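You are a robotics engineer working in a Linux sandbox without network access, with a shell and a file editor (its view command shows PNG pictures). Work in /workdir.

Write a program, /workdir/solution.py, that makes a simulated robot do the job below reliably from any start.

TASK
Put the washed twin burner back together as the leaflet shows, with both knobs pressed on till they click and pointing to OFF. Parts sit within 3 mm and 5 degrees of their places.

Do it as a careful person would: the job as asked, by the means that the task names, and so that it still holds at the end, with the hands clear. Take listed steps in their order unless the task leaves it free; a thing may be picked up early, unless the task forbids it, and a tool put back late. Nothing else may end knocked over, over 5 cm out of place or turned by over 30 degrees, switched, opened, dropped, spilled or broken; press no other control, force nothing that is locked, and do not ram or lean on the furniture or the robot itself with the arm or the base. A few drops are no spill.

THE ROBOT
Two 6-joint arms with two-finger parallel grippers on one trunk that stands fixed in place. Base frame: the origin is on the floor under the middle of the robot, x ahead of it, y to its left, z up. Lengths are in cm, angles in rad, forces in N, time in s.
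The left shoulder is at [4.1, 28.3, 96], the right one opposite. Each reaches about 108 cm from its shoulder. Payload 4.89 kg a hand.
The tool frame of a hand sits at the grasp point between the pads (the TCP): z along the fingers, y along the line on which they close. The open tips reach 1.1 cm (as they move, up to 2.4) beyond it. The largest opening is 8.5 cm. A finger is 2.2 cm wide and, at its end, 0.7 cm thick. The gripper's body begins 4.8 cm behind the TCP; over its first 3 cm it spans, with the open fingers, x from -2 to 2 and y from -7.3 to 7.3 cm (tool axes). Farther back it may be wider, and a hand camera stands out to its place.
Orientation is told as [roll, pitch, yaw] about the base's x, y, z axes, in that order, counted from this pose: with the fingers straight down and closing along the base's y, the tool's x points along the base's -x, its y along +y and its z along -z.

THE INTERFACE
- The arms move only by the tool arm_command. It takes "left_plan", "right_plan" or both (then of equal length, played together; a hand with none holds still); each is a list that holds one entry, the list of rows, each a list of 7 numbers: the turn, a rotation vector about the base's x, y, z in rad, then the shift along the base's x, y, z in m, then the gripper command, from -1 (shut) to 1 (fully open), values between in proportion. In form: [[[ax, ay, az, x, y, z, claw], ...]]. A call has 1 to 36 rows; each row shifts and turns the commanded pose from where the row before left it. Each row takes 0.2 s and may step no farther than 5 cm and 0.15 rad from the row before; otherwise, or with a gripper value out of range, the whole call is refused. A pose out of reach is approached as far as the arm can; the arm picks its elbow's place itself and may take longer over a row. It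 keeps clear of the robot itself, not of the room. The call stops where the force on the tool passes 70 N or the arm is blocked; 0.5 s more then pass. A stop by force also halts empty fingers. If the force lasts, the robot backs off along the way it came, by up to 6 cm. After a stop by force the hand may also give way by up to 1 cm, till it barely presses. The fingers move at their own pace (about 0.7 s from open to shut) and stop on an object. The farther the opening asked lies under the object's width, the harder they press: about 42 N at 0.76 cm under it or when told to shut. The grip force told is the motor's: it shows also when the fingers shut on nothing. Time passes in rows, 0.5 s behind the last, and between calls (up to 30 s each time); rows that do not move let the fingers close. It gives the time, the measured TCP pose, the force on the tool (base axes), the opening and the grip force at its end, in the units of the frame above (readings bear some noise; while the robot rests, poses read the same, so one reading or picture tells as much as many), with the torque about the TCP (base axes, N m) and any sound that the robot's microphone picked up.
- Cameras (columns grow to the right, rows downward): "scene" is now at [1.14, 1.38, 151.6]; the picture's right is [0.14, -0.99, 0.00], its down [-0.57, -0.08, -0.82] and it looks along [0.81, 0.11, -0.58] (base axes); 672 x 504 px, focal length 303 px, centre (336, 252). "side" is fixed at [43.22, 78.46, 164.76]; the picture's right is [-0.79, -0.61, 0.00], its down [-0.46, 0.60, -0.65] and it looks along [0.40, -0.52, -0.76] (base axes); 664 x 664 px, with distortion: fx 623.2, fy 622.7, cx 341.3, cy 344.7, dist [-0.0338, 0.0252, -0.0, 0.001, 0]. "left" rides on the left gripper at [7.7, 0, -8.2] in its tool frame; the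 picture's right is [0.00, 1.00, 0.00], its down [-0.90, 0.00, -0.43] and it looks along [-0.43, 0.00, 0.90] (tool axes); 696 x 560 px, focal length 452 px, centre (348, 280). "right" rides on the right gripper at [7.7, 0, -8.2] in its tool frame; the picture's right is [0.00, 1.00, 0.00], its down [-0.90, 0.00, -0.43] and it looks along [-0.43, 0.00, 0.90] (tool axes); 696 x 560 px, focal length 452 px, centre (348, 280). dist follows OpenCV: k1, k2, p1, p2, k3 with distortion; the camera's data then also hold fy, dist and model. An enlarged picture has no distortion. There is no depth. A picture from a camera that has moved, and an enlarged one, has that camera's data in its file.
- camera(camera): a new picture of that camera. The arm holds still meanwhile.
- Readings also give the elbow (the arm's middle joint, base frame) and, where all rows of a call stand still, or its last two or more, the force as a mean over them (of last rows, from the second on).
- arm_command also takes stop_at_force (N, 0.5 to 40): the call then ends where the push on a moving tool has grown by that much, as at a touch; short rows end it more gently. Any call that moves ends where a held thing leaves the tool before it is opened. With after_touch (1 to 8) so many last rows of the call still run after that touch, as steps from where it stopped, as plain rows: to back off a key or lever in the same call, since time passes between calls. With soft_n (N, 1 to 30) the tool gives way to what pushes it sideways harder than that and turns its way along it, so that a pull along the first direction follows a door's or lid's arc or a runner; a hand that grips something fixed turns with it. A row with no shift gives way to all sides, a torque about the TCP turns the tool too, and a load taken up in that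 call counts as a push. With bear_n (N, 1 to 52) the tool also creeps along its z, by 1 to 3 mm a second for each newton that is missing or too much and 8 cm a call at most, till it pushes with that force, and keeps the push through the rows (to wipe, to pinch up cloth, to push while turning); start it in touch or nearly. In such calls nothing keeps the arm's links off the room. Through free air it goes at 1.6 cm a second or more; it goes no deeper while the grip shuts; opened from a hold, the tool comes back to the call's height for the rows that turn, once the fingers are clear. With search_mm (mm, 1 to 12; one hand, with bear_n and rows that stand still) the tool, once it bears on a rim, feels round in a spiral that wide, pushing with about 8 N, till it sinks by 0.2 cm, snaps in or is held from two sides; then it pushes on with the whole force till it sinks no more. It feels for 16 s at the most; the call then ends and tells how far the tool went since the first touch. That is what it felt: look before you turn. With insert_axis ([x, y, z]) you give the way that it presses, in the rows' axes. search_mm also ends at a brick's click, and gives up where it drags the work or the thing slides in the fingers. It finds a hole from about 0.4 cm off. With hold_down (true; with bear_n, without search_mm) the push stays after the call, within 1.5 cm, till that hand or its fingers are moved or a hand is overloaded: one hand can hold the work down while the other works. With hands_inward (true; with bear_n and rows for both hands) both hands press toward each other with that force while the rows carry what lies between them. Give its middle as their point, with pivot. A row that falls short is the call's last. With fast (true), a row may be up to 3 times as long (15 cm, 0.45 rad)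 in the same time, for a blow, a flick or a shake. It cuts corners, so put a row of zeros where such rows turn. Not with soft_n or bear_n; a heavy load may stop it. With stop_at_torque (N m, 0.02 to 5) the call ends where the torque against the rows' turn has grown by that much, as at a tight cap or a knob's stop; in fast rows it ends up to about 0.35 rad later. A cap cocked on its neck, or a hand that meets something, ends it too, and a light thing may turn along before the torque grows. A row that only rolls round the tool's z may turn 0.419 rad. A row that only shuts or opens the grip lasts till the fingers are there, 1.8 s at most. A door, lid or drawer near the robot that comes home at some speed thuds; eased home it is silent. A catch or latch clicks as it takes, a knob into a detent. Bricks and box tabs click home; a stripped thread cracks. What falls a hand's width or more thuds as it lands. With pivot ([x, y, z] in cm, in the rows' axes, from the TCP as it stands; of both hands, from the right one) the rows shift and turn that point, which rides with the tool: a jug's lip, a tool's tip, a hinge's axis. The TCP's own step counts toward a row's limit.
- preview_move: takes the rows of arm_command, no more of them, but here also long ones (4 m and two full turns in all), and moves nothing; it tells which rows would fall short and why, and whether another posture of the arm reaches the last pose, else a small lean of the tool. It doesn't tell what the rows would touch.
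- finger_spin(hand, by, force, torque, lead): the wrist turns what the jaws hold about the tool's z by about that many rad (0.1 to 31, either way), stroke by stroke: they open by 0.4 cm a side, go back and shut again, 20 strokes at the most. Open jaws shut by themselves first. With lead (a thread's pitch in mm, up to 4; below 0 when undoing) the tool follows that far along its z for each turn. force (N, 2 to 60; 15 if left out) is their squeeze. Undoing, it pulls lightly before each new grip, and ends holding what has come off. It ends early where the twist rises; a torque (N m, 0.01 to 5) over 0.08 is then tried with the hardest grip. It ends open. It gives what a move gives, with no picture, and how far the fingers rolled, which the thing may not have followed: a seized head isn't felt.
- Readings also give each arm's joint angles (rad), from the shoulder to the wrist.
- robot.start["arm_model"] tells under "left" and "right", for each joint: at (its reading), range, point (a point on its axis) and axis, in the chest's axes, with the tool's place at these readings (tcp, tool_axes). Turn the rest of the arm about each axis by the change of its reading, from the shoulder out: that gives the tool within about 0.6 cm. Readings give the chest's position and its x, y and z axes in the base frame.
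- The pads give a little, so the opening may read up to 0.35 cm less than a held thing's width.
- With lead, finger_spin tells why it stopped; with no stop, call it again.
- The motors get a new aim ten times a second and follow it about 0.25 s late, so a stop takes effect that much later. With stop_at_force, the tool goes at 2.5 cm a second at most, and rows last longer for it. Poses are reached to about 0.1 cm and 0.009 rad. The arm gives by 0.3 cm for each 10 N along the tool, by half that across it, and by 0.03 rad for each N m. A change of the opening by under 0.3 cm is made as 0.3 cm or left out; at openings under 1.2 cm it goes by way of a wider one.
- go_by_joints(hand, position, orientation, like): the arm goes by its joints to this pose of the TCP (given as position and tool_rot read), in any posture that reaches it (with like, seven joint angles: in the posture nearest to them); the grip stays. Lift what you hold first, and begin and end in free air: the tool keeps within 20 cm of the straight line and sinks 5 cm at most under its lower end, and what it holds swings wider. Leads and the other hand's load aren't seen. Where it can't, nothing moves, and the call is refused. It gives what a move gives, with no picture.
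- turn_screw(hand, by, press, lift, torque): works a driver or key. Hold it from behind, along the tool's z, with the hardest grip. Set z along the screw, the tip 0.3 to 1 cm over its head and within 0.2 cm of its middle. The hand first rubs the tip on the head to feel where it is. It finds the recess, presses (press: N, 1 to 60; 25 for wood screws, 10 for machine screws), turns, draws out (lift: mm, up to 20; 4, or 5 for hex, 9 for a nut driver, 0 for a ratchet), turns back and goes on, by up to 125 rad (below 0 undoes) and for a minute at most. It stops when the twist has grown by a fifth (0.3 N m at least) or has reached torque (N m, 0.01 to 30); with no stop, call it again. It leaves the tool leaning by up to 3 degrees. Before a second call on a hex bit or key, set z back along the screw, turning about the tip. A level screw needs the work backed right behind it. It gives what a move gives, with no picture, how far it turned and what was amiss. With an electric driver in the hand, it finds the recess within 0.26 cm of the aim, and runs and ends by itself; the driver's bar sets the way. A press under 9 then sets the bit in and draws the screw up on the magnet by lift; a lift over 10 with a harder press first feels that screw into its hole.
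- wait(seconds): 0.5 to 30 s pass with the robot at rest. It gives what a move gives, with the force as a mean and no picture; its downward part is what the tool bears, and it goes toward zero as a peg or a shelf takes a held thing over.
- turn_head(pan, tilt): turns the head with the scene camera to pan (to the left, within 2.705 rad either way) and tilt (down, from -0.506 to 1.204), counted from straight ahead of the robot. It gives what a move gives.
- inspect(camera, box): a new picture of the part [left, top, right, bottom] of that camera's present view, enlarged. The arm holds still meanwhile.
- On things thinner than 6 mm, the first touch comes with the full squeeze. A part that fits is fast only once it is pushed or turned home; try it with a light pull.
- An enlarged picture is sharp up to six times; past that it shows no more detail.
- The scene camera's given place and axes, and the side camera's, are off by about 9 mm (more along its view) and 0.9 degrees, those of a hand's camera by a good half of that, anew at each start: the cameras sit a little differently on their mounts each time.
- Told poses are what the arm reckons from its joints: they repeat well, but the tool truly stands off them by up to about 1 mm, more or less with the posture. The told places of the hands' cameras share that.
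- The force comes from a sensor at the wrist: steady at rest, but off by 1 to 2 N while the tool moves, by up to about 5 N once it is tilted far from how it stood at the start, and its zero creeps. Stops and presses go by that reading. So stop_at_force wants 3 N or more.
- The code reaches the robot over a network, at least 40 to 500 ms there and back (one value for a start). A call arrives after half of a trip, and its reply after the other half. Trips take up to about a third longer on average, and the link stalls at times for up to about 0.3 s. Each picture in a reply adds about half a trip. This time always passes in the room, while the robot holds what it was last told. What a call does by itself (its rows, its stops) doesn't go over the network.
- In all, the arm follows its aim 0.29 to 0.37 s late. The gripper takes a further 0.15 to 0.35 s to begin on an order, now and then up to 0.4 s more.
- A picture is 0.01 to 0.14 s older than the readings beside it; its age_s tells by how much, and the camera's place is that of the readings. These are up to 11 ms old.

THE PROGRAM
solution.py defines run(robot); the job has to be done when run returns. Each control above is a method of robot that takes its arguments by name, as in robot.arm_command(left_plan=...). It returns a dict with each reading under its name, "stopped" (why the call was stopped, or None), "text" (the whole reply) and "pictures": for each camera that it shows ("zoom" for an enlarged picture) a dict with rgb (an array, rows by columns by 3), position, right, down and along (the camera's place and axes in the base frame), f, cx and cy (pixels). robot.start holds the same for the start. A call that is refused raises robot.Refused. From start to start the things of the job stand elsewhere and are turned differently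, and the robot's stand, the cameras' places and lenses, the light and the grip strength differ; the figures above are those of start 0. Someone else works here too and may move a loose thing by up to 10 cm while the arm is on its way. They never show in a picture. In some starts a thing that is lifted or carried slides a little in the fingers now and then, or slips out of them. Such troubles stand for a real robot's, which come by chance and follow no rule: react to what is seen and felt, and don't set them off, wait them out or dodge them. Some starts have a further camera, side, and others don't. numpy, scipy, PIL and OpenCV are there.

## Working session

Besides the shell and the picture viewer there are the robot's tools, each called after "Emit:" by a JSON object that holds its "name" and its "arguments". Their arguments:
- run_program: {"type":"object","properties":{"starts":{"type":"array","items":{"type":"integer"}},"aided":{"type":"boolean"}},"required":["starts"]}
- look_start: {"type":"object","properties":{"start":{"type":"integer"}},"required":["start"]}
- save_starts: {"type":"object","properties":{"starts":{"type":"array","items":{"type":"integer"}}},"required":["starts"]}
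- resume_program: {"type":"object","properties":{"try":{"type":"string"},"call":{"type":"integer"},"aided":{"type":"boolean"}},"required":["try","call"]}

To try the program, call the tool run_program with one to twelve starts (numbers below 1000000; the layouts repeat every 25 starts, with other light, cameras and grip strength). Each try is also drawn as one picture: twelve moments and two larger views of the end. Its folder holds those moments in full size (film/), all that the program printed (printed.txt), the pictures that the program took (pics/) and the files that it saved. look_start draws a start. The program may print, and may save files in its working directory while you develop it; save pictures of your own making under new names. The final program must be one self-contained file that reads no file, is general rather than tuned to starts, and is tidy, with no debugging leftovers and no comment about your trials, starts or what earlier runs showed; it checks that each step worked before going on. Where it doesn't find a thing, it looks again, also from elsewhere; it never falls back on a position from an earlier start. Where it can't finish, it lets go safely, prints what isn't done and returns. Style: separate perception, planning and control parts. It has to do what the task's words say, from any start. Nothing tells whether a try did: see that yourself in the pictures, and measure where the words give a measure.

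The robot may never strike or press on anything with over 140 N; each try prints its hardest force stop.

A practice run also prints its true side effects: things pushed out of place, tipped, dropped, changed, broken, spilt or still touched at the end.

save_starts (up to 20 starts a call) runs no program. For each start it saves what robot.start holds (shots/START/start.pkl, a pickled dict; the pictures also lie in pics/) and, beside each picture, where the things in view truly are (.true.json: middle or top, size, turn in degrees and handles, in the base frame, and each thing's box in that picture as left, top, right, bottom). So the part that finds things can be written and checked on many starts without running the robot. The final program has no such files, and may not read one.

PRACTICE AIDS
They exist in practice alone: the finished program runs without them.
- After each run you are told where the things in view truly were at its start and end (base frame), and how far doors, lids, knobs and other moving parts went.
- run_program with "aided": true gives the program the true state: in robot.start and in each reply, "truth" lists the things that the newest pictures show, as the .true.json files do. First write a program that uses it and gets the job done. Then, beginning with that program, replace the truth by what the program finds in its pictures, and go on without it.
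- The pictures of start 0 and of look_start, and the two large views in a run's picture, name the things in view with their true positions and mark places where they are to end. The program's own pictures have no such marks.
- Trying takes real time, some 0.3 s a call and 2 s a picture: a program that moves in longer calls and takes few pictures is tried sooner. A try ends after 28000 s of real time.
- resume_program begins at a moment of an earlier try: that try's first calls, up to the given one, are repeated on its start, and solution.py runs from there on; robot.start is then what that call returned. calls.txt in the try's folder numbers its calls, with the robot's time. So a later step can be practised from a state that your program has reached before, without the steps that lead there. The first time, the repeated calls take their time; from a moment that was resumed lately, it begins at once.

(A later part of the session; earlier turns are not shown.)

View /tmp/m.png

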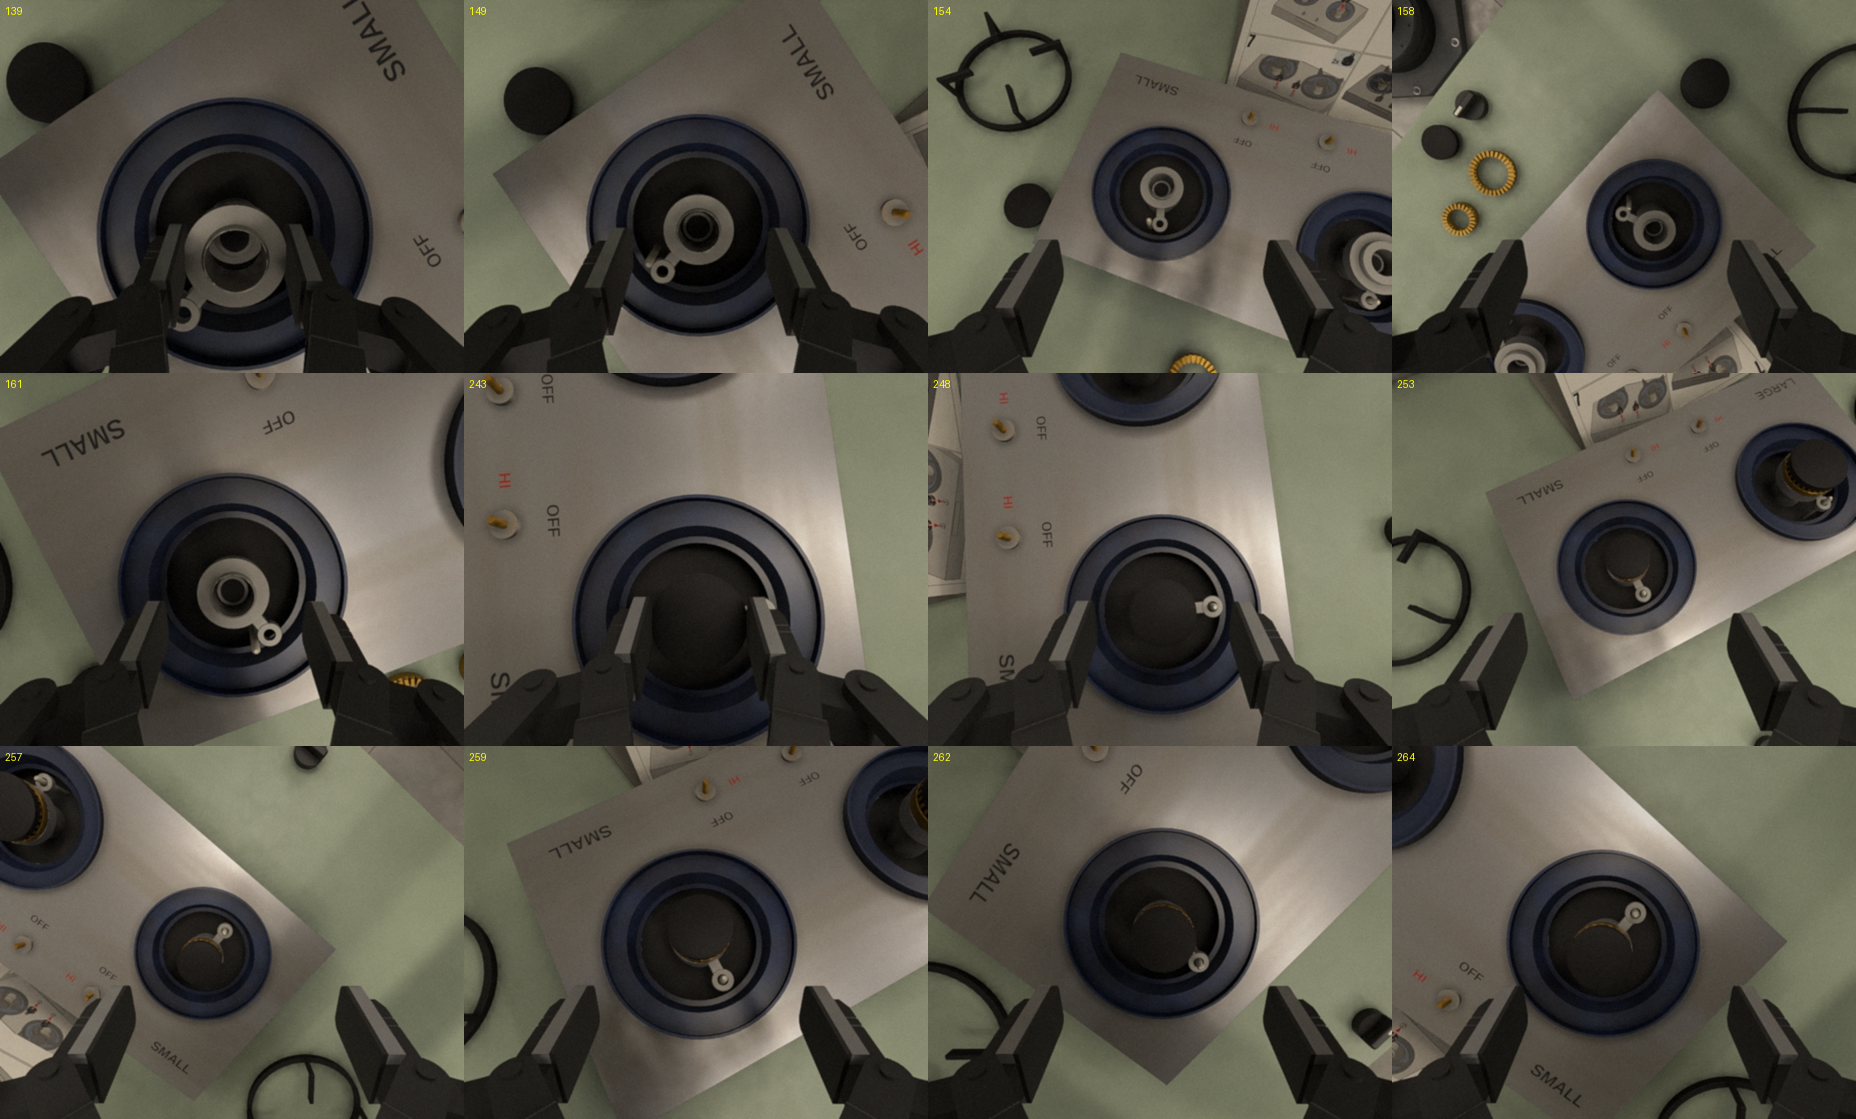

